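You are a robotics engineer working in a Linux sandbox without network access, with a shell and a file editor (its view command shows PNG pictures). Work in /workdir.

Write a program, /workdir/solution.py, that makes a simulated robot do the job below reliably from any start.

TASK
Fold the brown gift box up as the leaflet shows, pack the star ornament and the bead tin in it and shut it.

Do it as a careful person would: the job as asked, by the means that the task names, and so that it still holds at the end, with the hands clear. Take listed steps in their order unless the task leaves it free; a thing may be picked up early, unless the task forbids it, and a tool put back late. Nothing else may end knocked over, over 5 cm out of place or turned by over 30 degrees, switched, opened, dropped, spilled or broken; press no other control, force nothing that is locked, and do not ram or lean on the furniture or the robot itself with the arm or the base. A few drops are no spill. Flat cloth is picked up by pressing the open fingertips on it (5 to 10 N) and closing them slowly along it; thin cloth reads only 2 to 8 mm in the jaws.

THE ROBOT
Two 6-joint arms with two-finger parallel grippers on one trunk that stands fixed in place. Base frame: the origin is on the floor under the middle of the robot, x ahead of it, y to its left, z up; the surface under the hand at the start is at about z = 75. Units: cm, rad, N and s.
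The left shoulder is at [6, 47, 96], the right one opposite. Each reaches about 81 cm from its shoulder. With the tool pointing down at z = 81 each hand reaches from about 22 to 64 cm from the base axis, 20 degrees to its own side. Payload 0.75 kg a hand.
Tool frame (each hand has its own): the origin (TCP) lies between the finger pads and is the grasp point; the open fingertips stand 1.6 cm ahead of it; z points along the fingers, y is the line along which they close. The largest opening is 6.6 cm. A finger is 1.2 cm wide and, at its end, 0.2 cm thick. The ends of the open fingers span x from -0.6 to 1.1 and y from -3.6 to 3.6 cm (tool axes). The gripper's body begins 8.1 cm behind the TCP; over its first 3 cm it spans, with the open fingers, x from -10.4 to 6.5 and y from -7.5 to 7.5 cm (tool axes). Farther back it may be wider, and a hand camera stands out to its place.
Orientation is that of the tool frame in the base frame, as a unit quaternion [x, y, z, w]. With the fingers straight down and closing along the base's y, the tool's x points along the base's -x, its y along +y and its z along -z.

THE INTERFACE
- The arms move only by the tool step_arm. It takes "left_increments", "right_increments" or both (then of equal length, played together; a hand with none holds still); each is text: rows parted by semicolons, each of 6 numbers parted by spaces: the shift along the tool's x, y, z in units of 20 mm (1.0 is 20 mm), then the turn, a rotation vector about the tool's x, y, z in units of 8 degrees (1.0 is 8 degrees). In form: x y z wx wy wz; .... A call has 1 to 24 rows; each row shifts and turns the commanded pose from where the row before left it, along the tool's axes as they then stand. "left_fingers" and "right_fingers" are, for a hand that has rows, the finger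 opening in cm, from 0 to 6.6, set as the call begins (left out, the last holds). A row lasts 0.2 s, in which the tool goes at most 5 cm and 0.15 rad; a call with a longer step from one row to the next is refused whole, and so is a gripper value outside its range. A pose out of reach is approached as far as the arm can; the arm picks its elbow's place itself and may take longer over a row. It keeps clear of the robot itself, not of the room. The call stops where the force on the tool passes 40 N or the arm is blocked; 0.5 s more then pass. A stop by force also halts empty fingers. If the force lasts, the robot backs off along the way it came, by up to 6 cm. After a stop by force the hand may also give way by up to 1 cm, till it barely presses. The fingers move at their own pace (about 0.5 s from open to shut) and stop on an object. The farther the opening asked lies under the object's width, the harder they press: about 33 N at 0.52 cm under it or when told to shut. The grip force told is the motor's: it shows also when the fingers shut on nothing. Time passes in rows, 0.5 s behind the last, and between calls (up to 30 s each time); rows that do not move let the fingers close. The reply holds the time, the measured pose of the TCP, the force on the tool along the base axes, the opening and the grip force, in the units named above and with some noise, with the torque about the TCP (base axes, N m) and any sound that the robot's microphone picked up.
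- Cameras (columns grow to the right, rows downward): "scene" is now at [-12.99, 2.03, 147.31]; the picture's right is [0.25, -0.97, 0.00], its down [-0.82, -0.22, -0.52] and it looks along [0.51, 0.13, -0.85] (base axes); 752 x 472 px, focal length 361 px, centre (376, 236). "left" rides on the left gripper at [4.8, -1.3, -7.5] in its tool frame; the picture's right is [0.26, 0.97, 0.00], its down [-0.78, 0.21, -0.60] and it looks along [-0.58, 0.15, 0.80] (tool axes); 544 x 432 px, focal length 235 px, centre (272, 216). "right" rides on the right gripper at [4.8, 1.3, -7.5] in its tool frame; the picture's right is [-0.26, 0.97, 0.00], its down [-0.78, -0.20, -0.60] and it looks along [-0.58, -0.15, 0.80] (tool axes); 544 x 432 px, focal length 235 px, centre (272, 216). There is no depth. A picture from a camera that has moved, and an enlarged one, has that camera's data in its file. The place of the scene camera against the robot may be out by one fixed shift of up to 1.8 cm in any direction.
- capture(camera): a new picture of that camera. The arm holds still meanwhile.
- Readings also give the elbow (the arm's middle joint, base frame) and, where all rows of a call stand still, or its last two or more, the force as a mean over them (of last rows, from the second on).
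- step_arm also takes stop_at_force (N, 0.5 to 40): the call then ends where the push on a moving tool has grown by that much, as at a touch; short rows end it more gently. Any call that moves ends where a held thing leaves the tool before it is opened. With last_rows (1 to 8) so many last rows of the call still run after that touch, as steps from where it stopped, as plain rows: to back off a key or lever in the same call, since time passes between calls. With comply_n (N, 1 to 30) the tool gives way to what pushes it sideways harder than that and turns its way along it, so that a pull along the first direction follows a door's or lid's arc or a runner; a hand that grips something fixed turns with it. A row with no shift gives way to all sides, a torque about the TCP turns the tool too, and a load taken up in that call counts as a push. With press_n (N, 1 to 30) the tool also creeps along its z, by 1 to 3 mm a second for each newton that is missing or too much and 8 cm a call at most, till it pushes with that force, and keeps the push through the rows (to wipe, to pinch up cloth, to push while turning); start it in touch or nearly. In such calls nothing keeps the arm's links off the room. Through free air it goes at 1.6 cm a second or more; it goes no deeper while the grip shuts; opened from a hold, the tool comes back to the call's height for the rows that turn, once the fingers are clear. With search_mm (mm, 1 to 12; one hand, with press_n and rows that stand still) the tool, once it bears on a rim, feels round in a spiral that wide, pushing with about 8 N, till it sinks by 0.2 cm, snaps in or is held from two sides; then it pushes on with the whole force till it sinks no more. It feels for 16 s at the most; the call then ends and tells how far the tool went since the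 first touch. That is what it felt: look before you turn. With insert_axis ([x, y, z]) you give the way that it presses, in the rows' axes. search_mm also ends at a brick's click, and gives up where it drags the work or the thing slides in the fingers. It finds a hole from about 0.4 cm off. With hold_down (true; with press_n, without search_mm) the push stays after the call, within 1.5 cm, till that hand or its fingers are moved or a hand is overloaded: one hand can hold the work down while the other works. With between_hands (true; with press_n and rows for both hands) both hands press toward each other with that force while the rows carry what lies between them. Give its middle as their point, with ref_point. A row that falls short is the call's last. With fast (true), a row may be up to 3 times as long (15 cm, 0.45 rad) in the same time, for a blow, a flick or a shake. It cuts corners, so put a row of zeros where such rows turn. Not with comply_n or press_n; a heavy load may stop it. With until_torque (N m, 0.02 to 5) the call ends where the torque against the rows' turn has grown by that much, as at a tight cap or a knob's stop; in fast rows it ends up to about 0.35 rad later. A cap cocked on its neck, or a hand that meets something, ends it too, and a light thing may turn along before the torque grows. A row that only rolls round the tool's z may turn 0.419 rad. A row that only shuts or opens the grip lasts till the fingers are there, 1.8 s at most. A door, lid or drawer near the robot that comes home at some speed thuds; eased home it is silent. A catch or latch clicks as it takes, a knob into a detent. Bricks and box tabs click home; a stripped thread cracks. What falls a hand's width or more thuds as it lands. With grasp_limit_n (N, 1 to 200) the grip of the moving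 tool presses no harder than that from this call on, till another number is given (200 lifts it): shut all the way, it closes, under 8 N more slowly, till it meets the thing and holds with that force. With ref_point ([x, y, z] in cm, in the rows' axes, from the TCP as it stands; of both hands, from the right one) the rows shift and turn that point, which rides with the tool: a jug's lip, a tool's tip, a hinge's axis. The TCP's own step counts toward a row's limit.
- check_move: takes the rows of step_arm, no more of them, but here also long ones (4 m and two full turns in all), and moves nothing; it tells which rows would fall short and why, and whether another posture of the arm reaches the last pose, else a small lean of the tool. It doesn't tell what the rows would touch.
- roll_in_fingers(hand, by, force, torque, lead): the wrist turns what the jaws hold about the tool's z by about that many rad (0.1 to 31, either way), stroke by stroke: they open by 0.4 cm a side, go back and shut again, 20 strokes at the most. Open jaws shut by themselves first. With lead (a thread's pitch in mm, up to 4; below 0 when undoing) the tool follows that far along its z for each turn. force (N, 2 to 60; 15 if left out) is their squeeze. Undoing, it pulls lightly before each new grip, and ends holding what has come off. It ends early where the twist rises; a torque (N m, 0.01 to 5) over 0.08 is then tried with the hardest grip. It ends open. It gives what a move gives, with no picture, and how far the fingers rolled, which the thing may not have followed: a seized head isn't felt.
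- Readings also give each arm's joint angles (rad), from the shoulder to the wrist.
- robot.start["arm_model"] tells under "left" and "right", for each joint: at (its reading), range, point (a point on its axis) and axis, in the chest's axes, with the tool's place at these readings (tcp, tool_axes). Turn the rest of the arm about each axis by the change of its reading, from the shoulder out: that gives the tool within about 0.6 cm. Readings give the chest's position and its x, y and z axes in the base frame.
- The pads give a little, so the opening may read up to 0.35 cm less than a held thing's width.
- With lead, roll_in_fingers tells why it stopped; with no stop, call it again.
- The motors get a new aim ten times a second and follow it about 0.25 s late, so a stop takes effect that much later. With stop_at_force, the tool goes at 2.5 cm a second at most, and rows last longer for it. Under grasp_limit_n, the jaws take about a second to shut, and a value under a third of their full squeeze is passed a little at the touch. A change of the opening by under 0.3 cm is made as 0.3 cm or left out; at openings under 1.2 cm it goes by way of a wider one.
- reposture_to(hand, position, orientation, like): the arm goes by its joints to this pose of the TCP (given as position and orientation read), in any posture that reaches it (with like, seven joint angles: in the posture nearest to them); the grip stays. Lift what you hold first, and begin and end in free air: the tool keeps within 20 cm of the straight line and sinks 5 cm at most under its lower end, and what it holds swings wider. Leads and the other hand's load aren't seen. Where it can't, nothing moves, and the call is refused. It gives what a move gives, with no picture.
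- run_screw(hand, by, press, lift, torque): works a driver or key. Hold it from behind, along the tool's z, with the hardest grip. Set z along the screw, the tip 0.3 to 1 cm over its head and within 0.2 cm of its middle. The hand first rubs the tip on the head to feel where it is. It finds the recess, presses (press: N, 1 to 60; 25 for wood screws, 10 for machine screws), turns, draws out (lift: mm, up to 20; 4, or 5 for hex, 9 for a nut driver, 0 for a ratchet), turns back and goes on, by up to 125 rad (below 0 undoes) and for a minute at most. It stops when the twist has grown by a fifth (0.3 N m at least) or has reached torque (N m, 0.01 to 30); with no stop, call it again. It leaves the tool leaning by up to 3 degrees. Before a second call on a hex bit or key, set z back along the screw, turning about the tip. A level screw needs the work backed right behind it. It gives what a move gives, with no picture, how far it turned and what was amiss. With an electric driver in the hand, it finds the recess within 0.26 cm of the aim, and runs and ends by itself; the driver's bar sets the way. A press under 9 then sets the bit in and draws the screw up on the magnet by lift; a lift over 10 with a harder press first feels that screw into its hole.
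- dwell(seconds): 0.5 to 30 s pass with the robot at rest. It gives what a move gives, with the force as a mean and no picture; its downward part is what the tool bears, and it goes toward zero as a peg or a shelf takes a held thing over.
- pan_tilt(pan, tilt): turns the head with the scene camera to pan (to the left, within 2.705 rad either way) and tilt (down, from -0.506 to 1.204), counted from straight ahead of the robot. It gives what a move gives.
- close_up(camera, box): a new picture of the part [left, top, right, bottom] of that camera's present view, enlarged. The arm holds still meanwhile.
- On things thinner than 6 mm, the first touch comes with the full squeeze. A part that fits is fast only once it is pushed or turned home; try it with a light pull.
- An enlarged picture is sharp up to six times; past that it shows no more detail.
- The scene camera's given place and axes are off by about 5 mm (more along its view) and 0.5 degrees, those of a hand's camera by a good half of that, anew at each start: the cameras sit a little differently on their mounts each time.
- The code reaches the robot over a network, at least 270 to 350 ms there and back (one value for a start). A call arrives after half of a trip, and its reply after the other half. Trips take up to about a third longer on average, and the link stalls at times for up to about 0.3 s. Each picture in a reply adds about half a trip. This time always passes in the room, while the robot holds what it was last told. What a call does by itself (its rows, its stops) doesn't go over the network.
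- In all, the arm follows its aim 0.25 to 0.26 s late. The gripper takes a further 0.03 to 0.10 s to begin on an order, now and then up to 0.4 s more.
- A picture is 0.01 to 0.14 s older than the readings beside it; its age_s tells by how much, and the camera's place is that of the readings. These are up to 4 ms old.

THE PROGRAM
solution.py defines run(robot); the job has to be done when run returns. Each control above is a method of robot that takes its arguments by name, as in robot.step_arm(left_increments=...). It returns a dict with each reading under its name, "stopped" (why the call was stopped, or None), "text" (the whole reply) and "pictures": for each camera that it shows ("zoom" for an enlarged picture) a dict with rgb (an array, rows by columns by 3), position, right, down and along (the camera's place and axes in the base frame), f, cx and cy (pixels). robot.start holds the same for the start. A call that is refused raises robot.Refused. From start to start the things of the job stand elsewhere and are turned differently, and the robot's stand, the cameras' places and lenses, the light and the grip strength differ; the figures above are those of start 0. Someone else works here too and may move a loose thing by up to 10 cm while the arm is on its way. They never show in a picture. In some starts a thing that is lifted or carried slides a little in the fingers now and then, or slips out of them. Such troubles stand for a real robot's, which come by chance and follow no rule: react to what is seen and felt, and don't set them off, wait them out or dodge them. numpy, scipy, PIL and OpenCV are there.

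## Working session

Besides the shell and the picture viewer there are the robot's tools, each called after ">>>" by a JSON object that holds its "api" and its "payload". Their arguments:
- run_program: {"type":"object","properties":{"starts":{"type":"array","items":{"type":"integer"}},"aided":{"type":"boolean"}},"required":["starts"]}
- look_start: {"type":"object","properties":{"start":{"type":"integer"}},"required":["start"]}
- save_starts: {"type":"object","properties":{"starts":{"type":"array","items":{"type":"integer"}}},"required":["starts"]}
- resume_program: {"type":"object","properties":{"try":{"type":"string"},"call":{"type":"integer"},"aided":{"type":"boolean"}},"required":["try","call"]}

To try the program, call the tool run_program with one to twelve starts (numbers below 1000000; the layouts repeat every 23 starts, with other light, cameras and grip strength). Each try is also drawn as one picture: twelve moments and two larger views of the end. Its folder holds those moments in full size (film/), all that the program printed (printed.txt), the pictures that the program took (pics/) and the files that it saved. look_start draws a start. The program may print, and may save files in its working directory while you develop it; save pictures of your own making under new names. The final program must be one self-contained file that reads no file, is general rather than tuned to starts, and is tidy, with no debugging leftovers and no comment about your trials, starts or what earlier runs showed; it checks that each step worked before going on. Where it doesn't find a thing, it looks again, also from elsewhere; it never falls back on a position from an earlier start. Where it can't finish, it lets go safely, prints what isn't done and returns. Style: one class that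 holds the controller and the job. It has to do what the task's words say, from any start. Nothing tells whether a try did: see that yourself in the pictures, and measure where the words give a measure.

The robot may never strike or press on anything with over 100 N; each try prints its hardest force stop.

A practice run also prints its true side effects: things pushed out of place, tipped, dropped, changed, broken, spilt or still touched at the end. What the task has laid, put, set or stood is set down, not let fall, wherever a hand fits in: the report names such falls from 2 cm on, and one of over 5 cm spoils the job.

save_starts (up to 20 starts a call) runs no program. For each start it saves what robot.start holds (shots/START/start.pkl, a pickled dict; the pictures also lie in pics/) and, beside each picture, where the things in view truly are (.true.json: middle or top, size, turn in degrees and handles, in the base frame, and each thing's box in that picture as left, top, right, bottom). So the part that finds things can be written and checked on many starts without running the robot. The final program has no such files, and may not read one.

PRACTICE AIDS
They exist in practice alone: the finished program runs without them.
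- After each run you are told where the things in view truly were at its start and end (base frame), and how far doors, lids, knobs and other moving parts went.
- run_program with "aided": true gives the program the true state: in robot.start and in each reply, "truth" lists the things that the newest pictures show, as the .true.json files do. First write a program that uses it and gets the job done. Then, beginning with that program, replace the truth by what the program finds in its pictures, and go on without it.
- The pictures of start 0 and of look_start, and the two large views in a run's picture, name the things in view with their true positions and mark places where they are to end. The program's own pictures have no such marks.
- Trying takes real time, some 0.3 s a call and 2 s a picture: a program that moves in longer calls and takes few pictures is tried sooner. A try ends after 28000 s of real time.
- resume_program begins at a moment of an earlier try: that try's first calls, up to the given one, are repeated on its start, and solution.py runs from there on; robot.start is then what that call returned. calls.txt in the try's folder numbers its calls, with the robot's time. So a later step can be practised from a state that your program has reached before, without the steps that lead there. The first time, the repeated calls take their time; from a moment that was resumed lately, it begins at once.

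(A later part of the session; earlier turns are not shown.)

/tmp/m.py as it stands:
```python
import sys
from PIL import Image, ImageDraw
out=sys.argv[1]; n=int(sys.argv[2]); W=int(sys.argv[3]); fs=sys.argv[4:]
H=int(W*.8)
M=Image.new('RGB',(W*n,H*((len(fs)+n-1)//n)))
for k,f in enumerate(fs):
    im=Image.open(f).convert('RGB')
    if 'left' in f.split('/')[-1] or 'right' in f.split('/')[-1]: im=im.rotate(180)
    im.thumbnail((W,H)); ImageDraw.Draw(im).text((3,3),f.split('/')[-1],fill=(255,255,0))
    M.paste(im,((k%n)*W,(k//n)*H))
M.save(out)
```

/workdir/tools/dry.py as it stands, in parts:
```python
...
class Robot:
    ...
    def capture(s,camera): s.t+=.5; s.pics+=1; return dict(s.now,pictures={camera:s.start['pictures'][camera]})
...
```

```bash
cd /workdir; sed -n 1,300p src/c_control.py
```

```text
# ---------------------------------------------------------------------------- the program

# The estimate holds the box's place, its creases, and the errors of each camera and of the arm that bears it.
PLACE, ANGLES = slice(0, 3), slice(3, 17)
ERRORS = {'left': slice(17, 29), 'right': slice(29, 41), 'scene': slice(41, 47)}
ARM_DOUBT = (.35, .35, .3, .008, .008, .008, .012, .01, .01, .04, .03, .03)
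ARM_DRIFT = (.05,) * 3 + (.001,) * 9
SCENE_DOUBT = (1.2,) * 3 + (.01,) * 3
LEAST_MATCH, LENIENCY = .25, 4.5
MOVE_COST = 2


class GiftBoxJob:
    """The controller of both arms, the eyes, the planner and the steps of the job.

    A step that goes wrong raises RuntimeError; the hands then let go, the box is looked at and the step is tried anew.
    """

    def __init__(self, robot):
        self.robot, self.reply = robot, robot.start
        self.state = np.zeros(47)
        self.spread = np.diag(np.r_[5, 5, 10, [.3] * 14, ARM_DOUBT, ARM_DOUBT, SCENE_DOUBT] ** 2)
        self.unsure = {}
        self.arms = {hand: Record(command=self.reading(hand), aim=self.joints(hand), trend=np.zeros(6), bias=np.zeros(6),
                                  load=np.zeros(3), flip=0., gripping=False, holding=False, adrift=True, mount=None)
                     for hand in HANDS}
        self.engaged, self.clicks, self.grips_left, self.swung = [], 0, 0, False
        self.head = self.mat = self.places = None
        self.bounds, self.clutter, self.obstacles = [], [], []
        self.things, self.set_down = {}, set()
        self.stages, self.chosen = job_stages(), None

    # ------------------------------------------------------------------------ the estimate

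    def box(self):
        return lying(self.state[PLACE], MAT_HEIGHT)

    def shape(self):
        return dict(zip(NAMES[1:], self.state[ANGLES]))

    def angle(self, *names):
        return sum(self.shape()[name] for name in names)

    def doubt(self, index, deviation):
        index = np.arange(len(self.state))[index]
        self.spread[index, index] += np.square(deviation)

    def expect(self, angles):
        """Note where creases should come to rest; the next look checks them over their whole range."""
        for name, angle in angles.items():
            self.unsure.setdefault(name, self.angle(name))
            self.state[ANGLES][NAMES.index(name) - 1] = angle

    # ------------------------------------------------------------------------ the arms

    def reading(self, hand):
        pose = shift(*self.reply[f'{hand}_position'])
        pose[:3, :3] = Rotation.from_quat(self.reply[f'{hand}_orientation']).as_matrix()
        return pose

    def joints(self, hand):
        return backward(hand, self.reading(hand))[0]

    def opening(self, hand):
        return self.reply[f'{hand}_opening']

    def tool(self, hand, joints):
        """Where the tool truly is at these joint readings."""
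        error = self.state[ERRORS[hand]]
        return shift(*error[:3]) @ forward(hand, joints + error[6:])[-1]

    def solve(self, hand, tool):
        error = self.state[ERRORS[hand]]
        joints, slack = backward(hand, shift(*-error[:3]) @ tool)
        return joints - error[6:], slack

    def attainable(self, hand, tool):
        joints, slack = self.solve(hand, tool)
        return slack > .25 and joint_margin(joints) > .01

    def tool_for(self, hand, tip):
        return self.box() @ tip @ rz(self.arms[hand].flip) @ TIP_TO_TOOL

    def tip(self, hand, measured=False):
        """The tip frame that a hand aims at, or has got to."""
        tool = self.tool(hand, self.joints(hand) if measured else self.arms[hand].aim)
        return inverse(self.box()) @ tool @ inverse(rz(self.arms[hand].flip) @ TIP_TO_TOOL)

    def interpolate(self, hand, steps, pace, swing):
        """Joint angles and forces, row by row, for steps that are tip frames or pairs of one and a force."""
        arm = self.arms[hand]
        rows, pose, load = [(arm.aim, arm.load)], self.tool(hand, arm.aim), arm.load
        for step in steps:
            tip, force = step if isinstance(step, tuple) else (step, np.zeros(3))
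            goal, force = self.tool_for(hand, tip), self.box()[:3, :3] @ force
            count = max(np.linalg.norm(goal[:3, 3] - pose[:3, 3]) / pace, np.linalg.norm(force - load) / 6,
                        np.degrees(np.linalg.norm(rotation_between(pose, goal))) / swing, 1)
            for part in np.linspace(0, 1, int(np.ceil(count - .05)) + 1)[1:]:
                between = blend(pose, goal, part)
                joints = self.solve(hand, between)[0]
                if not self.attainable(hand, between) or np.abs(joints - rows[-1][0]).max() > 1:
                    raise RuntimeError(f'the {hand} arm cannot reach that far')
                rows.append((joints, load + part * (force - load)))
            pose, load = goal, force
        return rows[1:]

    def compensate(self, hand, joints, force):
        """The pose to command so that the soft, sticking joints reach their aim and bear the force."""
        arm = self.arms[hand]
        change = joints - arm.aim
        arm.aim, arm.load, arm.trend = joints, force, np.clip(arm.trend + change / .002, -1, 1)
        points, axes = joint_axes(hand, joints)
        place = forward(hand, joints)[-1][:3, 3]
        give = np.cross(axes, place - points) @ force / JOINT_STIFFNESS
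        friction = np.array([4, .25 * np.hypot(*(place - SHOULDER[hand])[:2]), 7.5, 3, 2, 6]) * 1e-3
        held = np.clip(np.abs(give) / friction, 0, 1) * (np.abs(change) < .002)
        return forward(hand, joints - arm.bias + give + friction * arm.trend * (1 - held))[-1]

    def call(self, control, **arguments):
        try:
            reply = getattr(self.robot, control)(**arguments)
        except self.robot.Refused as refusal:
            raise RuntimeError(f'{control} was refused: {refusal}') from None
        self.reply = {**self.reply, **reply}
        self.clicks += reply['text'].count('click')
        return reply

    def pause(self, seconds):
        self.call('dwell', seconds=seconds)

    def anchor(self, hand):
        """Rows are relative, and a halt leaves the robot's command only roughly known; a move to a pose fixes it again."""
        arm = self.arms[hand]
        self.call('reposture_to', hand=hand, position=arm.command[:3, 3].tolist(), like=self.reply[f'{hand}_joint angles'],
                  orientation=Rotation.from_matrix(arm.command[:3, :3]).as_quat().tolist())
        arm.adrift = False

    def send(self, commands, jaws, **options):
        """Play the commanded poses of one or both hands together; card that is only pushed may slide off the fingers."""
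        last, rows = {hand: self.arms[hand].command for hand in commands}, []
        for index in range(max(map(len, commands.values()))):
            goals = {hand: poses[min(index, len(poses) - 1)] for hand, poses in commands.items()}
            count = 1 + int(max(max(np.linalg.norm((goals[hand] - last[hand])[:3, 3]) / 4.9,
                                    np.linalg.norm(rotation_between(last[hand], goals[hand])) / .147) for hand in goals))
            rows += [{hand: blend(last[hand], goals[hand], (k + 1) / count) for hand in goals} for k in range(count)]
            last = goals
        options.update({f'{hand}_fingers': float(np.clip(width, 0, WIDE)) for hand, width in jaws.items() if width is not None})
        for first in range(0, len(rows), 24):
            for hand in commands:
                poses = [row[hand] for row in rows[first:first + 24]]
                options[f'{hand}_increments'] = increments([self.arms[hand].command] + poses)
                self.arms[hand].command = poses[-1]
            reply = self.call('step_arm', **options)
            stop, short = reply['stopped'], re.search(r'out of reach[^(]*?(\d+) \(', reply['text'])
            halted = HANDS if stop else list(commands) * bool(short)
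            rest = {hand: [self.arms[hand].command] for hand in halted}
            for hand in halted:
                self.arms[hand].command = self.reading(hand) if stop else rows[first + int(short[1]) - 1][hand]
                self.arms[hand].adrift = True
            slip = re.search(r'row (\d+) \((\w+) hand\): the held thing left', stop or '')
            if slip and not self.arms[slip[2]].holding:
                rest.update({hand: [row[hand] for row in rows[first + int(slip[1]) - 1:]] for hand in commands})
                return self.send(rest, jaws)
            for hand in halted:
                vars(self.arms[hand]).update(aim=self.joints(hand), trend=np.zeros(6), load=np.zeros(3))
            if halted:
                raise RuntimeError(stop or 'a move fell short')

    def play(self, rows, jaws, free=False, **options):
        before = {hand: self.arms[hand].aim for hand in rows}
        self.send({hand: [self.compensate(hand, *row) for row in rows[hand]] for hand in rows}, jaws, **options)
        for hand in rows if free else ():
            arm = self.arms[hand]
            miss = np.clip(self.joints(hand) - arm.aim, -.02, .02) * (np.abs(arm.aim - before[hand]) > .01)
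            arm.bias = np.clip(arm.bias + .4 * miss, -.04, .04)

    def go(self, hand, *steps, jaws=None, pace=3., swing=6.5, wait=0, **options):
        """Move one hand; `free` tells that it ends in free air, where its steady miss can be learnt."""
        rows = self.interpolate(hand, steps, pace, swing)
        self.play({hand: rows + rows[-1:] * wait}, {hand: jaws}, **options)

    def go_together(self, paths, pace=3., swing=6.5):
        self.play({hand: self.interpolate(hand, steps, pace, swing) for hand, steps in paths.items()}, {})

    def settle(self, hand, *steps, jaws=None):
        """Move through free air and take out what miss is left."""
        arm = self.arms[hand]
        self.go(hand, *steps, jaws=jaws, free=True)
        self.engaged += [hand] * (hand not in self.engaged)
        for _ in range(3):
            if np.linalg.norm((self.tip(hand, True) - self.tip(hand))[:3, 3]) < .15:
                break
            miss, bias = self.joints(hand) - arm.aim, arm.bias
            arm.trend = np.where(np.abs(miss) > .002, -np.sign(miss), arm.trend)
            arm.bias = bias + .8 * miss
            self.go(hand, steps[-1])
            arm.bias = bias + .3 * miss

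    def grip(self, hand, jaws, rows=3, force=200):
        self.send({hand: [self.arms[hand].command] * rows}, {hand: jaws}, grasp_limit_n=force)

    def seize(self, hand, least=.1, most=.6, force=200):
        """Shut the jaws and make sure that what they hold is as thick as it should be."""
        self.arms[hand].gripping = True
        self.grip(hand, 0, 3 if force > 30 else 8, force)
        if not least < self.opening(hand) < most:
            raise RuntimeError(f'the {hand} jaws hold {self.opening(hand):.1f} cm')
        self.arms[hand].holding = True

    def elbow_room(self, hand, tools, opening):
        """How much nearer to the other arm a hand in these poses might come."""
        other = HANDS[1 - HANDS.index(hand)]
        centres, radii = arm_balls(hand, tools, opening)
        others, other_radii = arm_balls(other, self.tool(other, self.arms[other].aim), self.opening(other))
        gaps = cdist(centres.reshape(-1, 3), others).reshape(centres.shape[:-1] + (-1,)) - other_radii - radii[:, None]
        return gaps.min((-1, -2)) - ARM_GUARD

    def withdraw(self, hand, distance=4.5):
        """Let go and back out along the fingers, as far as there is room."""
        arm = self.arms[hand]
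        if hand not in self.engaged:
            return
        tip, jaws = self.tip(hand), max(2.5, self.opening(hand) + 1.6) if arm.gripping else None
        exits = [pose for pose in [back_off(tip, distance * part) for part in (1, .75, .5)] + [above(tip, 2)]
                 if self.attainable(hand, self.tool_for(hand, pose))]
        arm.gripping = arm.holding = False
        self.engaged.remove(hand)
        if exits:
            tools = self.tool_for(hand, np.array(exits))
            room = np.minimum(self.elbow_room(hand, tools, jaws or 0), clearance(*arm_balls(hand, tools, jaws or 0), self.bounds))
            self.go(hand, *[tip] * (2 if jaws else 1), exits[np.minimum(room, .5).argmax()], jaws=jaws, free=True)
        else:
            self.grip(hand, jaws)

    def travel(self, hand, goal, jaws=None):
        """Take the tool to a pose by the shortest of some joint-space routes that keeps clear of everything."""
        self.withdraw(hand)
        if not self.attainable(hand, goal):
            raise RuntimeError(f'the {hand} arm cannot reach that far')
        arm = self.arms[hand]

        def escapes(pose):
            home = unit(SHOULDER[hand][:2] - pose[:2, 3])
            poses = [shift(*home * back, up) @ pose for up, back in ((0, 0), (3, 0), (3, 4), (7, 2), (8, 9), (14, 6), (20, 14))]
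            return [self.solve(hand, pose)[0] for pose in poses if self.attainable(hand, pose)]

        end = self.solve(hand, goal)[0]
        starts, ends = escapes(self.tool(hand, arm.aim)) or [arm.aim], escapes(goal)
        routes = np.array([(arm.aim, a, middle, b, end) for a in starts for b in ends
                           for middle in ((a + b) / 2, self.solve(hand, PARKED[hand])[0])])
        samples = np.concatenate([np.linspace(routes[:, k], routes[:, k + 1], count, axis=1)[:, 1:]
                                  for k, count in enumerate((4, 9, 9, 4))], 1)
        tools, opening = self.tool(hand, samples), max(self.opening(hand), jaws or 0)
        between = self.elbow_room(hand, tools, opening)
        solids = [TABLE] + self.obstacles + panel_blocks(self.shape(), self.box())
        solids += panel_blocks({**self.shape(), **self.unsure}, self.box(), np.array(NAMES)[~carried_by(self.unsure)])
        gap = np.minimum(between, clearance(*arm_balls(hand, tools, opening), solids))
        length = np.linalg.norm(np.diff(routes, axis=1), axis=-1).sum(-1)
        for best in np.argsort(length + .1 * (np.maximum(0, 3 - gap) ** 2).sum(-1) + 5 * np.maximum(0, 1 - gap.min(-1)))[:12]:
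            if between[best].min() > 2 or self.allowed(hand, samples[best, 2:]):
                break
        else:
            raise RuntimeError(f'the {hand} arm has the other in its way')
        rows = [joints for a, b in zip(routes[best], routes[best, 1:])
                for joints in np.linspace(a, b, int(np.ceil(np.linalg.norm((b - a) * (1.5, 1.5, 1.2, 1, 1, 1)) / .125 - .01)) + 1)[1:]]
        self.play({hand: [(joints, np.zeros(3)) for joints in rows or [end]]}, {hand: jaws}, free=True)

    def allowed(self, hand, path):
        """Whether the robot's own guard lets a hand pass through these joint angles."""
        arm = self.arms[hand]
        rows = increments([arm.command, *forward(hand, path - arm.bias)[-1]])
        try:
            return 'other arm' not in self.robot.check_move(**{f'{hand}_increments': rows})['text']
        except self.robot.Refused:
            return False

    def parked(self, hand):
        return np.linalg.norm((self.tool(hand, self.arms[hand].aim) - PARKED[hand])[:3, 3]) < 4

    def park(self, hand):
        if not self.parked(hand):
            self.travel(hand, PARKED[hand])
        if self.arms[hand].adrift:
            self.anchor(hand)
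```

```bash
cd /workdir; sed -n 598,630p runs/111_start297/calls.txt | cut -c1-200; ls runs/111_start297/film; head -5 runs/111_start297/calls.txt; cat devrun.py
```

```text
598 1349.5 s step_arm
599 1354.2 s step_arm
600 1354.5 s close_up
601 1364.5 s capture
602 1365.2 s close_up
603 1369.7 s step_arm
604 1370.0 s capture
605 1370.5 s close_up
606 1371.2 s capture
607 1372.6 s step_arm
608 1373.6 s step_arm
609 1374.8 s step_arm
610 1375.1 s capture
611 1376.3 s step_arm
612 1377.4 s step_arm
613 1378.8 s step_arm
614 1382.6 s step_arm
615 1383.9 s step_arm
616 1386.3 s step_arm
617 1390.4 s step_arm
618 1391.7 s step_arm
619 1392.8 s step_arm
620 1394.5 s step_arm
621 1394.8 s capture
622 1400.2 s step_arm
623 1401.3 s reposture_to
624 1402.3 s reposture_to
625 1402.7 s close_up
626 1403.2 s close_up
627 1403.8 s capture
628 1404.5 s close_up
629 1410.5 s step_arm
630 1412.0 s step_arm
00_0s.png
01_94s.png
02_158s.png
03_302s.png
04_557s.png
05_773s.png
06_1032s.png
07_1236s.png
08_1436s.png
09_1808s.png
10_1945s.png
11_2183s.png
1 3.4 s step_arm
2 4.5 s reposture_to
3 9.5 s step_arm
4 10.5 s reposture_to
5 12.3 s pan_tilt
"""Development wrapper: logs, checkpoints, and (aided) repairs the estimate from the truth."""
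import sys,os,pickle,time,copy,traceback; sys.path.insert(0,'/workdir')
from final import *
np.set_printoptions(precision=1,suppress=True,linewidth=220)
TN={'front':'front wall','top':'wall top','inner':'inner wall','back':'back wall','flap':'lid flap','right wing':'right lid wing','left wing':'left lid wing'}
SHORT=dict(zip(NAMES,'base front top inner back lid flap Rs Rf Rb Rw Ls Lf Lb Lw'.split()))
def parse(truths):
    T={}
    for t in truths:
        for k in t or (): T[k['name']]=k
    ang={n:T['brown gift box '+TN.get(n,n)]['now'] for n in NAMES[1:] if 'brown gift box '+TN.get(n,n) in T}
    b=T.get('brown gift box'); place=None
    if b: place=np.array([*b['centre'][:2],b['yaw']%360-180])
    return Record(angles=ang,place=place,tilt=b and b.get('tilt'),things={n:T[n] for n in THINGS if n in T},raw=T)
class Dev(GiftBoxJob):
    REPAIR=True; STOP=None; DETAIL=(); LOUD=False
    def __init__(s,robot):
        super().__init__(robot); s.calls=0; s.nfit=0; s.t0=time.time(); s.known={}; s.step=''; s.last_truth=robot.start.get('truth')
    def say(s,*a,quiet=False):
        for f in [open('log.txt','a')]+[sys.stdout]*(not quiet and s.LOUD): print('[%d %.0fs]'%(s.calls,s.reply['time_s']),*a,flush=True,file=f)
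    def hands(s): return ' '.join('%s op %.2f/%.0f r%.1f tip %s miss %s F %s'%(h[0],s.opening(h),s.reply[h+'_grasp_force'],np.degrees(np.arcsin(s.tip(h,True)[2,1])),np.array2string(s.tip(h,True)[:3,3],precision=2),(s.tip(h,True)-s.tip(h))[:3,3],np.round(s.box()[:3,:3].T@s.reply[h+'_ft_force']).astype(int)) for h in s.engaged)
    def attempt(s,aim,action,*a):
        def f():
            try: action(*a)
            except RuntimeError as e: s.say('TROUBLE',aim,e,'@',[l.name for l in traceback.extract_tb(e.__traceback__)][2:],quiet=True); raise
        return super().attempt(aim,f)
    def call(s,control,**a):
        s.calls+=1; r=super().call(control,**a)
        if r.get('pictures'): s.last_pic=next(iter(r['pictures'].values())); s.last_truth=r.get('truth')
        extra=[l for l in r['text'].split('\n') if l and not l.startswith(('time_s','left_','right_','chest','head pan','left joints','right joints','stops so far'))]
        if extra and control in('step_arm','dwell'): s.say('TEXT',' | '.join(extra)[:110])
        return r
    def snap(s,camera,around=None):
        v=super().snap(camera,around); v.raw=s.last_pic; v.truth=s.last_truth; return v
    def allowed(s,*a):
        s.calls+=1; ok=super().allowed(*a)
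        if not ok: s.say('route refused')
        return ok
    def pause(s,seconds):
        super().pause(seconds); s.peek('held')
    def peek(s,tag,force=False):
        if not(force or any(d in s.step for d in s.DETAIL)): return
        h=s.engaged[-1] if s.engaged else 'left'; v=s.snap(h); T=parse([v.truth]); s.npeek=getattr(s,'npeek',0)+1
        cv2.imwrite('p%03d.png'%s.npeek,v.raw['rgb'][...,::-1])
        s.say('peek',s.npeek,tag,T.place,T.tilt,' '.join('%s=%.0f'%(SHORT[n],a) for n,a in T.angles.items() if abs(a-s.known.get(n,0))>1.5),'|',s.hands(),quiet=True)
        s.known.update({n:a for n,a in T.angles.items() if abs(a-s.known.get(n,0))>1.5})
    def send(s,*a,**o):
        super().send(*a,**o)
        if s.engaged and not s.free:
            if any(d+'!' in s.DETAIL for d in s.step.split()): s.peek('go',True)
            else: s.say('  move',s.hands(),quiet=True)
    free=False
    def play(s,rows,jaws,free=False,**o):
        s.free=free
        try: super().play(rows,jaws,free,**o)
        finally: s.free=False
    def settle(s,*a,**k):
        d,s.DETAIL=s.DETAIL,()
        try: super().settle(*a,**k)
        finally: s.DETAIL=d
    def refit(s,views,searching=False):
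        released=searching
        s.nfit+=1; T=parse([v.truth for v in sorted(views,key=lambda v:v.camera)])
        rec=dict(state=s.state.copy(),spread=s.spread.copy(),unsure=dict(s.unsure),mat=s.mat,clutter=s.clutter,mount={h:s.arms[h].mount for h in HANDS},engaged=list(s.engaged),
                 views=[dict(camera=v.camera,joints=getattr(v,'joints',None),truth=v.truth,pic={k:(cv2.imencode('.png',x)[1] if k=='rgb' else x) for k,x in v.raw.items()}) for v in views],step=s.step,known=dict(s.known),released=released)
        t=time.time(); super().refit(views,released); t=time.time()-t; note=''
        if T.place is not None or T.angles:
            s.known.update(T.angles); err={n:s.angle(n)-x for n,x in T.angles.items()}; perr=s.state[PLACE]-T.place if T.place is not None else np.zeros(3)
            bad={n:e for n,e in err.items() if abs(e)>2.5 and n!='top' and not(n=='inner' and abs(e+err.get('top',0))<3)}
            note='true %s perr %s %s | '%(T.place,perr,'TILT%s'%T.tilt if T.tilt else '')+' '.join('%s=%.0f(%+.0f)'%(SHORT[n],T.angles[n],err[n]) for n in T.angles if n in rec['unsure'] or n in bad)
            if s.REPAIR and released and (max(map(abs,bad.values()),default=0)>5 or np.abs(perr/(.7,.7,2)).max()>1):
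                note+=' REPAIRED'; s.state,s.spread=rec['state'].copy(),rec['spread'].copy()
                if T.place is not None: s.state[PLACE]=T.place
                s.state[ANGLES]=[s.known.get(n,s.angle(n)) for n in NAMES[1:]]
                s.spread[:17]=0; s.spread[:,:17]=0; s.doubt(slice(0,17),[.05]*3+[.3]*14)
                s.spread=inverse(s.fit(views,np.ones(len(NAMES),bool),(.8,.5,.35,.25,.18,.14)))
        else: note='est %s '%s.state[PLACE]+' '.join('%s=%.0f'%(SHORT[n],s.angle(n)) for n in NAMES if n in rec['unsure'])
        rec['after']=s.state.copy(); pickle.dump(rec,open('fit%03d.pkl'%s.nfit,'wb'))
        s.say('fit',s.nfit,''.join(v.camera[0] for v in views),'%.0fs'%t,note)
    FORCE=0
    def shows_lying(s,camera,reach):
        old=s.agreement; got=[]
        def spy(view,shape,panels,par=.3):
            a,b=old(view,shape,panels,0),old(view,shape,panels,1); got.append('%.2f of %.0f'%(a/max(1,a-b),a-b)); return old(view,shape,panels,par)
        s.agreement=spy
        try: r=super().shows_lying(camera,reach)
        finally: del s.agreement
        if s.step=='shut' and camera!='scene' and r and not s.FORCE: s.shows_lying('scene',.25)
        b=parse([s.last_truth]); s.say('lying',s.step,camera,r,*got,b.place,b.tilt)
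        if s.step=='shut' and s.FORCE: s.FORCE-=1; return False
        return r
    def begin(s,key,extra=0.,**k):
        ways=super().begin(key,extra,**k); s.step=' '.join(key)
        s.say('BEGIN',s.step,s.state[PLACE],'cost %.1f'%s.choose(key,extra)[1],[' '.join('%s'%v if k=='hand' else '%g'%v for k,v in vars(w).items() if k!='index') for w in ways]); return ways
    def anchor(s,h):
        p=s.reading(h); super().anchor(h); s.say('anchor',h,'moved',(s.reading(h)-p)[:3,3],'bias',s.arms[h].bias*1000)
    def bear_on(s,way,*a):
        s.say('bear',' '.join('%s'%v for k,v in vars(way).items() if k!='index')); super().bear_on(way,*a)
    def pick_up(s,name,way):
        s.say('pick',' '.join('%s'%v for k,v in vars(way).items() if k!='index')); return super().pick_up(name,way)
    def haul(s,hand,*a):
        p=s.state[PLACE].copy(); super().haul(hand,*a); s.say('haul',hand,p,'->',s.state[PLACE])
    def find_thing(s,name,view,*a):
        f=super().find_thing(name,view,*a); T=parse([view.truth]).things.get(name); s.nthing=getattr(s,'nthing',0)+1
        cv2.imwrite('t%02d.png'%s.nthing,view.raw['rgb'][...,::-1])
        s.say('thing',s.nthing,name,view.camera,f and (f.place,f.height,round(float(f.score),2)),T and (T['centre'],T['yaw'],T['tilt'])); return f
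    def checkpoint(s):
        st={k:v for k,v in s.__dict__.items() if k not in('robot','stages','reply','last_pic','head','places')}
        st['head']=Record(camera='scene',pose=s.head.pose,focus=s.head.focus,centre=s.head.centre,size=s.head.size)
        st['reply']={k:v for k,v in s.reply.items() if k!='pictures'}; st['goal']=s.goal_index
        pickle.dump(st,open('ck%d.pkl'%s.calls,'wb'))
    def insist(s,goal,lack,step,tries):
        s.goal_index=[g[0] for g in s.goals()].index(goal)
        if s.goal_index<getattr(s,'first_goal',0): return True
        if s.STOP and s.STOP in goal: return False
        def logged():
            s.checkpoint(); s.say('GOAL',goal,'lack %.0f'%lack(),'real %.0f'%(time.time()-s.t0)); step()
        return super().insist(goal,lack,logged,min(tries,getattr(s,'TRIES',99)))
    def look_round(s):
        if not getattr(s,'resume',None): return super().look_round()
        st=pickle.load(open(s.resume,'rb')); s.first_goal=st.pop('goal'); st.pop('t0'); [st.pop(k,None) for k in list(st) if k.isupper() or k in('resume','first_goal')]; s.__dict__.update(st); s.unsure={}
        for a in s.arms.values(): a.__dict__.setdefault('holding',False); a.__dict__.setdefault('adrift',False)
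        s.plan()
def launch(robot,**o):
    d=Dev(robot); d.__dict__.update(o)
    try: d.run()
    except Exception: traceback.print_exc(file=sys.stdout)
    d.LOUD=True; d.say('END real %.0f'%(time.time()-d.t0))
```

```bash
cd /workdir; cat > solution.py <<'EOF'
def run(robot):
    s=robot.start
    print(s['text'][:900])
    for r in (robot.capture(camera='left'), robot.close_up(camera='scene',box=[180,160,440,330])):
        for t in r.get('truth') or ():
            if t['name'] in ('brown gift box','star ornament','bead tin'): print({k:t[k] for k in t if k in('name','centre','yaw','tilt')})
EOF
```

```text
(no output)
```

>>> {"api": "resume_program", "payload": {"try": "111_start297", "call": 616, "aided": true}}

```text
start 297: the program ran to its end; ended at 1387 s after 2 calls; force stops 0; side effects: silver star is still touched; picture: runs/112_start297/film.png
truly, at the start (base frame, cm): brown gift box middle [44.9, -3.4, 75.1], turned -162.0 degrees; star ornament middle [42.8, 23.0, 76.4], turned -79.0 degrees; brown gift box inside top [45.0, -3.6, 75.3], turned -162.0 degrees; bead tin middle [52.1, 23.2, 76.4], turned -89.0 degrees; brown gift box inner wall middle [39.8, 12.2, 75.1], turned to 0.0 degrees (shut 90.0, open 0.0); ornament board middle [47.6, 23.1, 75.3], turned -89.0 degrees; brown gift box right side middle [35.2, -6.6, 75.1], turned to -0.0 degrees (shut 90.0, open 0.0); brown gift box right front ear middle [31.9, 3.7, 75.1], turned to -0.0 degrees (shut 90.0, open 0.0); brown gift box wall top middle [40.7, 9.5, 75.1], turned to -0.0 degrees (shut 90.0, open 0.0); folded yellow t-shirt middle [40.0, 41.5, 78.1], turned -89.0 degrees; brown gift box front wall middle [41.6, 6.8, 75.1], turned to -0.0 degrees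 (shut 90.0, open 0.0); brown gift box right back ear middle [38.5, -16.7, 75.1], turned to 0.0 degrees (shut 90.0, open 0.0); folded red t-shirt middle [41.0, 42.0, 76.0], turned -91.0 degrees; brown gift box left front ear middle [51.3, 10.0, 75.1], turned to -0.0 degrees (shut 90.0, open 0.0); brown gift box back wall middle [48.2, -13.6, 75.1], turned to -0.0 degrees (shut 90.0, open 0.0); brown gift box right lid wing middle [42.7, -26.5, 75.1], turned to 0.0 degrees (shut 90.0, open 0.0)
truly, at the end (base frame, cm): brown gift box middle [36.6, 3.6, 75.1], turned -164.0 degrees; star ornament middle [42.5, 23.3, 78.1], turned -78.0 degrees; brown gift box inside top [36.7, 3.4, 75.3], turned -164.0 degrees; bead tin middle [52.1, 23.2, 76.4], turned -89.0 degrees; ornament board middle [47.6, 23.1, 75.3], turned -89.0 degrees; brown gift box front wall middle [34.4, 11.4, 77.7], turned to 89.4 degrees (shut 90.0, open 0.0); brown gift box wall top middle [34.5, 11.1, 80.3], turned to 89.8 degrees (shut 90.0, open 0.0); brown gift box inner wall middle [34.6, 10.8, 77.7], turned to 89.4 degrees (shut 90.0, open 0.0); brown gift box left side middle [44.0, 5.7, 77.7], turned to 89.7 degrees (shut 90.0, open 0.0); folded yellow t-shirt middle [40.0, 41.5, 78.1], turned -89.0 degrees; folded red t-shirt middle [41.0, 42.0, 76.0], turned -91.0 degrees; brown gift box left back ear middle [43.4, -2.8, 77.7], turned to 86.6 degrees (shut 90.0, open 0.0); brown gift box right side middle [29.3, 1.5, 77.7], turned to 90.3 degrees (shut 90.0, open 0.0); brown gift box back wall middle [39.4, -6.2, 76.7], turned to 37.5 degrees (shut 90.0, open 0.0); brown gift box right back ear middle [34.2, -5.4, 77.7], turned to 86.8 degrees (shut 90.0, open 0.0); paint dabber middle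 [39.0, -39.5, 78.9], turned 90.0 degrees
truly, parts that move: brown gift box inner wall turns from 90 (shut) to 0 (open) degrees: 0 at the start, 0 to 136.8 on the way, 89.4 at the end; brown gift box right side turns from 90 (shut) to 0 (open) degrees: -0 at the start, -0 to 134.2 on the way, 90.3 at the end; brown gift box right front ear turns from 90 (shut) to 0 (open) degrees: -0 at the start, -1.3 to 146.6 on the way, 89.6 at the end; brown gift box wall top turns from 90 (shut) to 0 (open) degrees: -0 at the start, -0.1 to 94.8 on the way, 89.8 at the end; brown gift box front wall turns from 90 (shut) to 0 (open) degrees: -0 at the start, -1.8 to 90.7 on the way, 89.4 at the end; brown gift box right back ear turns from 90 (shut) to 0 (open) degrees: 0 at the start, -0.5 to 148 on the way, 86.8 at the end; brown gift box left front ear turns from 90 (shut) to 0 (open) degrees: -0 at the start, -0.5 to 148.1 on the way, 89.6 at the end; brown gift box back wall turns from 90 (shut) to 0 (open) degrees: -0 at the start, -1.5 to 41.9 on the way, 37.5 at the end
time_s: 1386.3
left_position: [43.52, 22.72, 79.36]
left_orientation: [0.466, 0.884, -0.033, -0.019]
left_ft_force: [-0.1, -1.2, -1.9]
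left_mean force: [-0.56, 0.19, -2.39]
left_torque: [-0.05, -0.03, -0.01]
left_opening: 3.2
left_grasp_force: 13.4
left_joint angles: [0.545, 0.59, 0.0, 1.639, 0.084, 0.949, -0.476]
left_elbow: [24.5, 35.79, 117.61]
right_position: [26.14, -41.76, 104.86]
right_orientation: [0.0, 0.999, 0.031, 0.008]
right_ft_force: [1.5, 1.0, 0.2]
right_mean force: [0.61, 0.52, 0.16]
right_torque: [-0.01, 0.02, 0.0]
right_opening: 2.48
right_grasp_force: 0.0
right_joint angles: [0.197, -0.522, 0.0, 2.098, 0.059, 1.538, 0.194]
right_elbow: [-3.6, -48.9, 125.01]
left joints allow a turn about the tool's z of: [2.443, -3.491]
chest position: [-0.0, -0.0, 95.99]
chest axes: [[1.0, 0.0, 0.0], [0.0, 1.0, 0.0], [0.0, 0.0, 1.0]]
head pan, tilt: [-0.148, 0.948]
{'name': 'brown gift box', 'centre': [36.6, 3.6, 75.1], 'yaw': -164.0, 'tilt': 0}
{'name': 'star ornament', 'centre': [42.5, 23.4, 78.1], 'yaw': -78.0, 'tilt': 0}
{'name': 'bead tin', 'centre': [52.1, 23.2, 76.4], 'yaw': -89.0, 'tilt': 0}
{'name': 'brown gift box', 'centre': [36.6, 3.6, 75.1], 'yaw': -164.0, 'tilt': 0}
{'name': 'star ornament', 'centre': [42.5, 23.3, 78.1], 'yaw': -78.0, 'tilt': 0}
{'name': 'bead tin', 'centre': [52.1, 23.2, 76.4], 'yaw': -89.0, 'tilt': 0}
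```

>>> {"api": "resume_program", "payload": {"try": "111_start297", "call": 617, "aided": true}}

```text
start 297: the program ran to its end; ended at 1392 s after 2 calls; force stops 0; side effects: silver star is still touched; picture: runs/113_start297/film.png
truly, at the start (base frame, cm): brown gift box middle [44.9, -3.4, 75.1], turned -162.0 degrees; star ornament middle [42.8, 23.0, 76.4], turned -79.0 degrees; brown gift box inside top [45.0, -3.6, 75.3], turned -162.0 degrees; bead tin middle [52.1, 23.2, 76.4], turned -89.0 degrees; brown gift box inner wall middle [39.8, 12.2, 75.1], turned to 0.0 degrees (shut 90.0, open 0.0); ornament board middle [47.6, 23.1, 75.3], turned -89.0 degrees; brown gift box right side middle [35.2, -6.6, 75.1], turned to -0.0 degrees (shut 90.0, open 0.0); brown gift box right front ear middle [31.9, 3.7, 75.1], turned to -0.0 degrees (shut 90.0, open 0.0); brown gift box wall top middle [40.7, 9.5, 75.1], turned to -0.0 degrees (shut 90.0, open 0.0); folded yellow t-shirt middle [40.0, 41.5, 78.1], turned -89.0 degrees; brown gift box front wall middle [41.6, 6.8, 75.1], turned to -0.0 degrees (shut 90.0, open 0.0); brown gift box right back ear middle [38.5, -16.7, 75.1], turned to 0.0 degrees (shut 90.0, open 0.0); folded red t-shirt middle [41.0, 42.0, 76.0], turned -91.0 degrees; brown gift box left front ear middle [51.3, 10.0, 75.1], turned to -0.0 degrees (shut 90.0, open 0.0); brown gift box back wall middle [48.2, -13.6, 75.1], turned to -0.0 degrees (shut 90.0, open 0.0); brown gift box right lid wing middle [42.7, -26.5, 75.1], turned to 0.0 degrees (shut 90.0, open 0.0)
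truly, at the end (base frame, cm): brown gift box middle [35.5, -5.3, 75.1], turned -146.0 degrees; star ornament middle [33.3, 2.5, 81.7], turned -35.0 degrees; brown gift box inside top [35.6, -5.4, 75.3], turned -146.0 degrees; bead tin middle [52.1, 23.2, 76.4], turned -89.0 degrees; brown gift box wall top middle [31.0, 1.2, 80.3], turned to 89.8 degrees (shut 90.0, open 0.0); brown gift box front wall middle [30.9, 1.5, 77.7], turned to 89.5 degrees (shut 90.0, open 0.0); brown gift box left side middle [41.8, -1.0, 77.7], turned to 89.7 degrees (shut 90.0, open 0.0); brown gift box right side middle [29.2, -9.6, 77.7], turned to 90.3 degrees (shut 90.0, open 0.0); brown gift box left back ear middle [44.0, -9.2, 77.7], turned to 86.5 degrees (shut 90.0, open 0.0); brown gift box right back ear middle [36.0, -14.6, 77.7], turned to 86.7 degrees (shut 90.0, open 0.0); brown gift box back wall middle [41.2, -13.7, 76.7], turned to 37.2 degrees (shut 90.0, open 0.0); brown gift box left lid wing middle [49.7, -13.4, 86.1], turned to 90.1 degrees (shut 90.0, open 0.0); brown gift box lid middle [44.6, -18.7, 84.8], turned to 21.6 degrees (shut 90.0, open 0.0); brown gift box right lid wing middle [37.8, -21.5, 86.1], turned to 90.1 degrees (shut 90.0, open 0.0); ornament board middle [47.6, 23.1, 75.3], turned -89.0 degrees; brown gift box lid flap middle [46.2, -21.0, 93.1], turned to 64.3 degrees (shut 90.0, open 0.0)
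truly, parts that move: brown gift box inner wall turns from 90 (shut) to 0 (open) degrees: 0 at the start, 0 to 0 on the way, 0 at the end; brown gift box right side turns from 90 (shut) to 0 (open) degrees: -0 at the start, -0 to 90.3 on the way, 90.3 at the end; brown gift box right front ear turns from 90 (shut) to 0 (open) degrees: -0 at the start, -0 to -0 on the way, -0 at the end; brown gift box wall top turns from 90 (shut) to 0 (open) degrees: -0 at the start, -0 to 89.8 on the way, 89.8 at the end; brown gift box front wall turns from 90 (shut) to 0 (open) degrees: -0 at the start, -0 to 89.5 on the way, 89.5 at the end; brown gift box right back ear turns from 90 (shut) to 0 (open) degrees: 0 at the start, 0 to 86.8 on the way, 86.7 at the end; brown gift box left front ear turns from 90 (shut) to 0 (open) degrees: -0 at the start, -0 to -0 on the way, -0 at the end; brown gift box back wall turns from 90 (shut) to 0 (open) degrees: -0 at the start, -0 to 37.5 on the way, 37.2 at the end
time_s: 1390.4
left_position: [34.72, 3.21, 84.12]
left_orientation: [0.089, 0.995, -0.012, -0.043]
left_ft_force: [-1.8, 2.1, 1.4]
left_torque: [0.02, 0.02, -0.08]
left_opening: 3.24
left_grasp_force: 14.1
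left_joint angles: [0.96, 0.749, 0.0, 1.157, 0.086, 1.274, 0.754]
left_elbow: [20.19, 26.71, 113.89]
right_position: [26.14, -41.79, 104.86]
right_orientation: [0.0, 0.999, 0.031, 0.008]
right_ft_force: [1.1, 0.1, 0.6]
right_torque: [0.02, 0.03, -0.03]
right_opening: 2.48
right_grasp_force: 0.1
right_joint angles: [0.197, -0.522, 0.0, 2.1, 0.059, 1.538, 0.194]
right_elbow: [-3.6, -48.9, 125.0]
left joints allow a turn about the tool's z of: [3.665, -2.269]
chest position: [-0.0, -0.0, 95.99]
chest axes: [[1.0, 0.0, 0.0], [0.0, 1.0, 0.0], [0.0, 0.0, 1.0]]
head pan, tilt: [-0.148, 0.948]
{'name': 'brown gift box', 'centre': [35.5, -5.3, 75.1], 'yaw': -146.0, 'tilt': 0}
{'name': 'star ornament', 'centre': [33.3, 2.5, 81.7], 'yaw': -35.0, 'tilt': 24}
{'name': 'brown gift box', 'centre': [35.5, -5.3, 75.1], 'yaw': -146.0, 'tilt': 0}
{'name': 'star ornament', 'centre': [33.3, 2.5, 81.7], 'yaw': -35.0, 'tilt': 24}
{'name': 'bead tin', 'centre': [52.1, 23.2, 76.4], 'yaw': -89.0, 'tilt': 0}
```

```bash
cd /workdir; cp old/final_110.py solution.py; ls -t runs | head -3
```

```text
113_start297
112_start297
111_start297
```

```bash
cd /workdir; ls runs/112_start297/pics runs/113_start297/pics; python /tmp/m.py /tmp/a.png 2 800 $(ls runs/112_start297/pics/*left.png | tail -1) $(ls runs/112_start297/pics/*zoom.png | tail -1) $(ls runs/113_start297/pics/*left.png | tail -1) $(ls runs/113_start297/pics/*zoom.png | tail -1); grep -n "def thing_grip" -A8 src/b_stages.py; grep -n "def rim_points" -A10 src/*.py
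```

```text
runs/112_start297/pics:
673_left.json
673_left.png
674_zoom.json
674_zoom.png

runs/113_start297/pics:
675_left.json
675_left.png
676_zoom.json
676_zoom.png
172:def thing_grip(thing, way):
173-    """In the frame of the thing."""
174-    reach = (.6 - TIP_HALF_WIDTH * np.abs(sin(way.lean))) / cos(way.lean)
175-    return rz(way.turn) @ shift(thing.middle, 0, .95) @ pointing(way.lean) @ shift(z=reach)
176-
177-
178-def seated(thing, way, seat, height=0.):
179-    return shift(*seat, CARD + height) @ rz(way.heading - way.turn) @ thing_grip(thing, way)
180-
src/a_geometry.py:295:def rim_points(shape, inset=0.):
src/a_geometry.py-296-    """Points along the outlines of the panels, in the box frame."""
src/a_geometry.py-297-    points = PIECES.centre - inset * PIECES.outward
src/a_geometry.py-298-    return apply(panel_frames(shape)[PIECES.panel], points[:, None])[:, 0]
```

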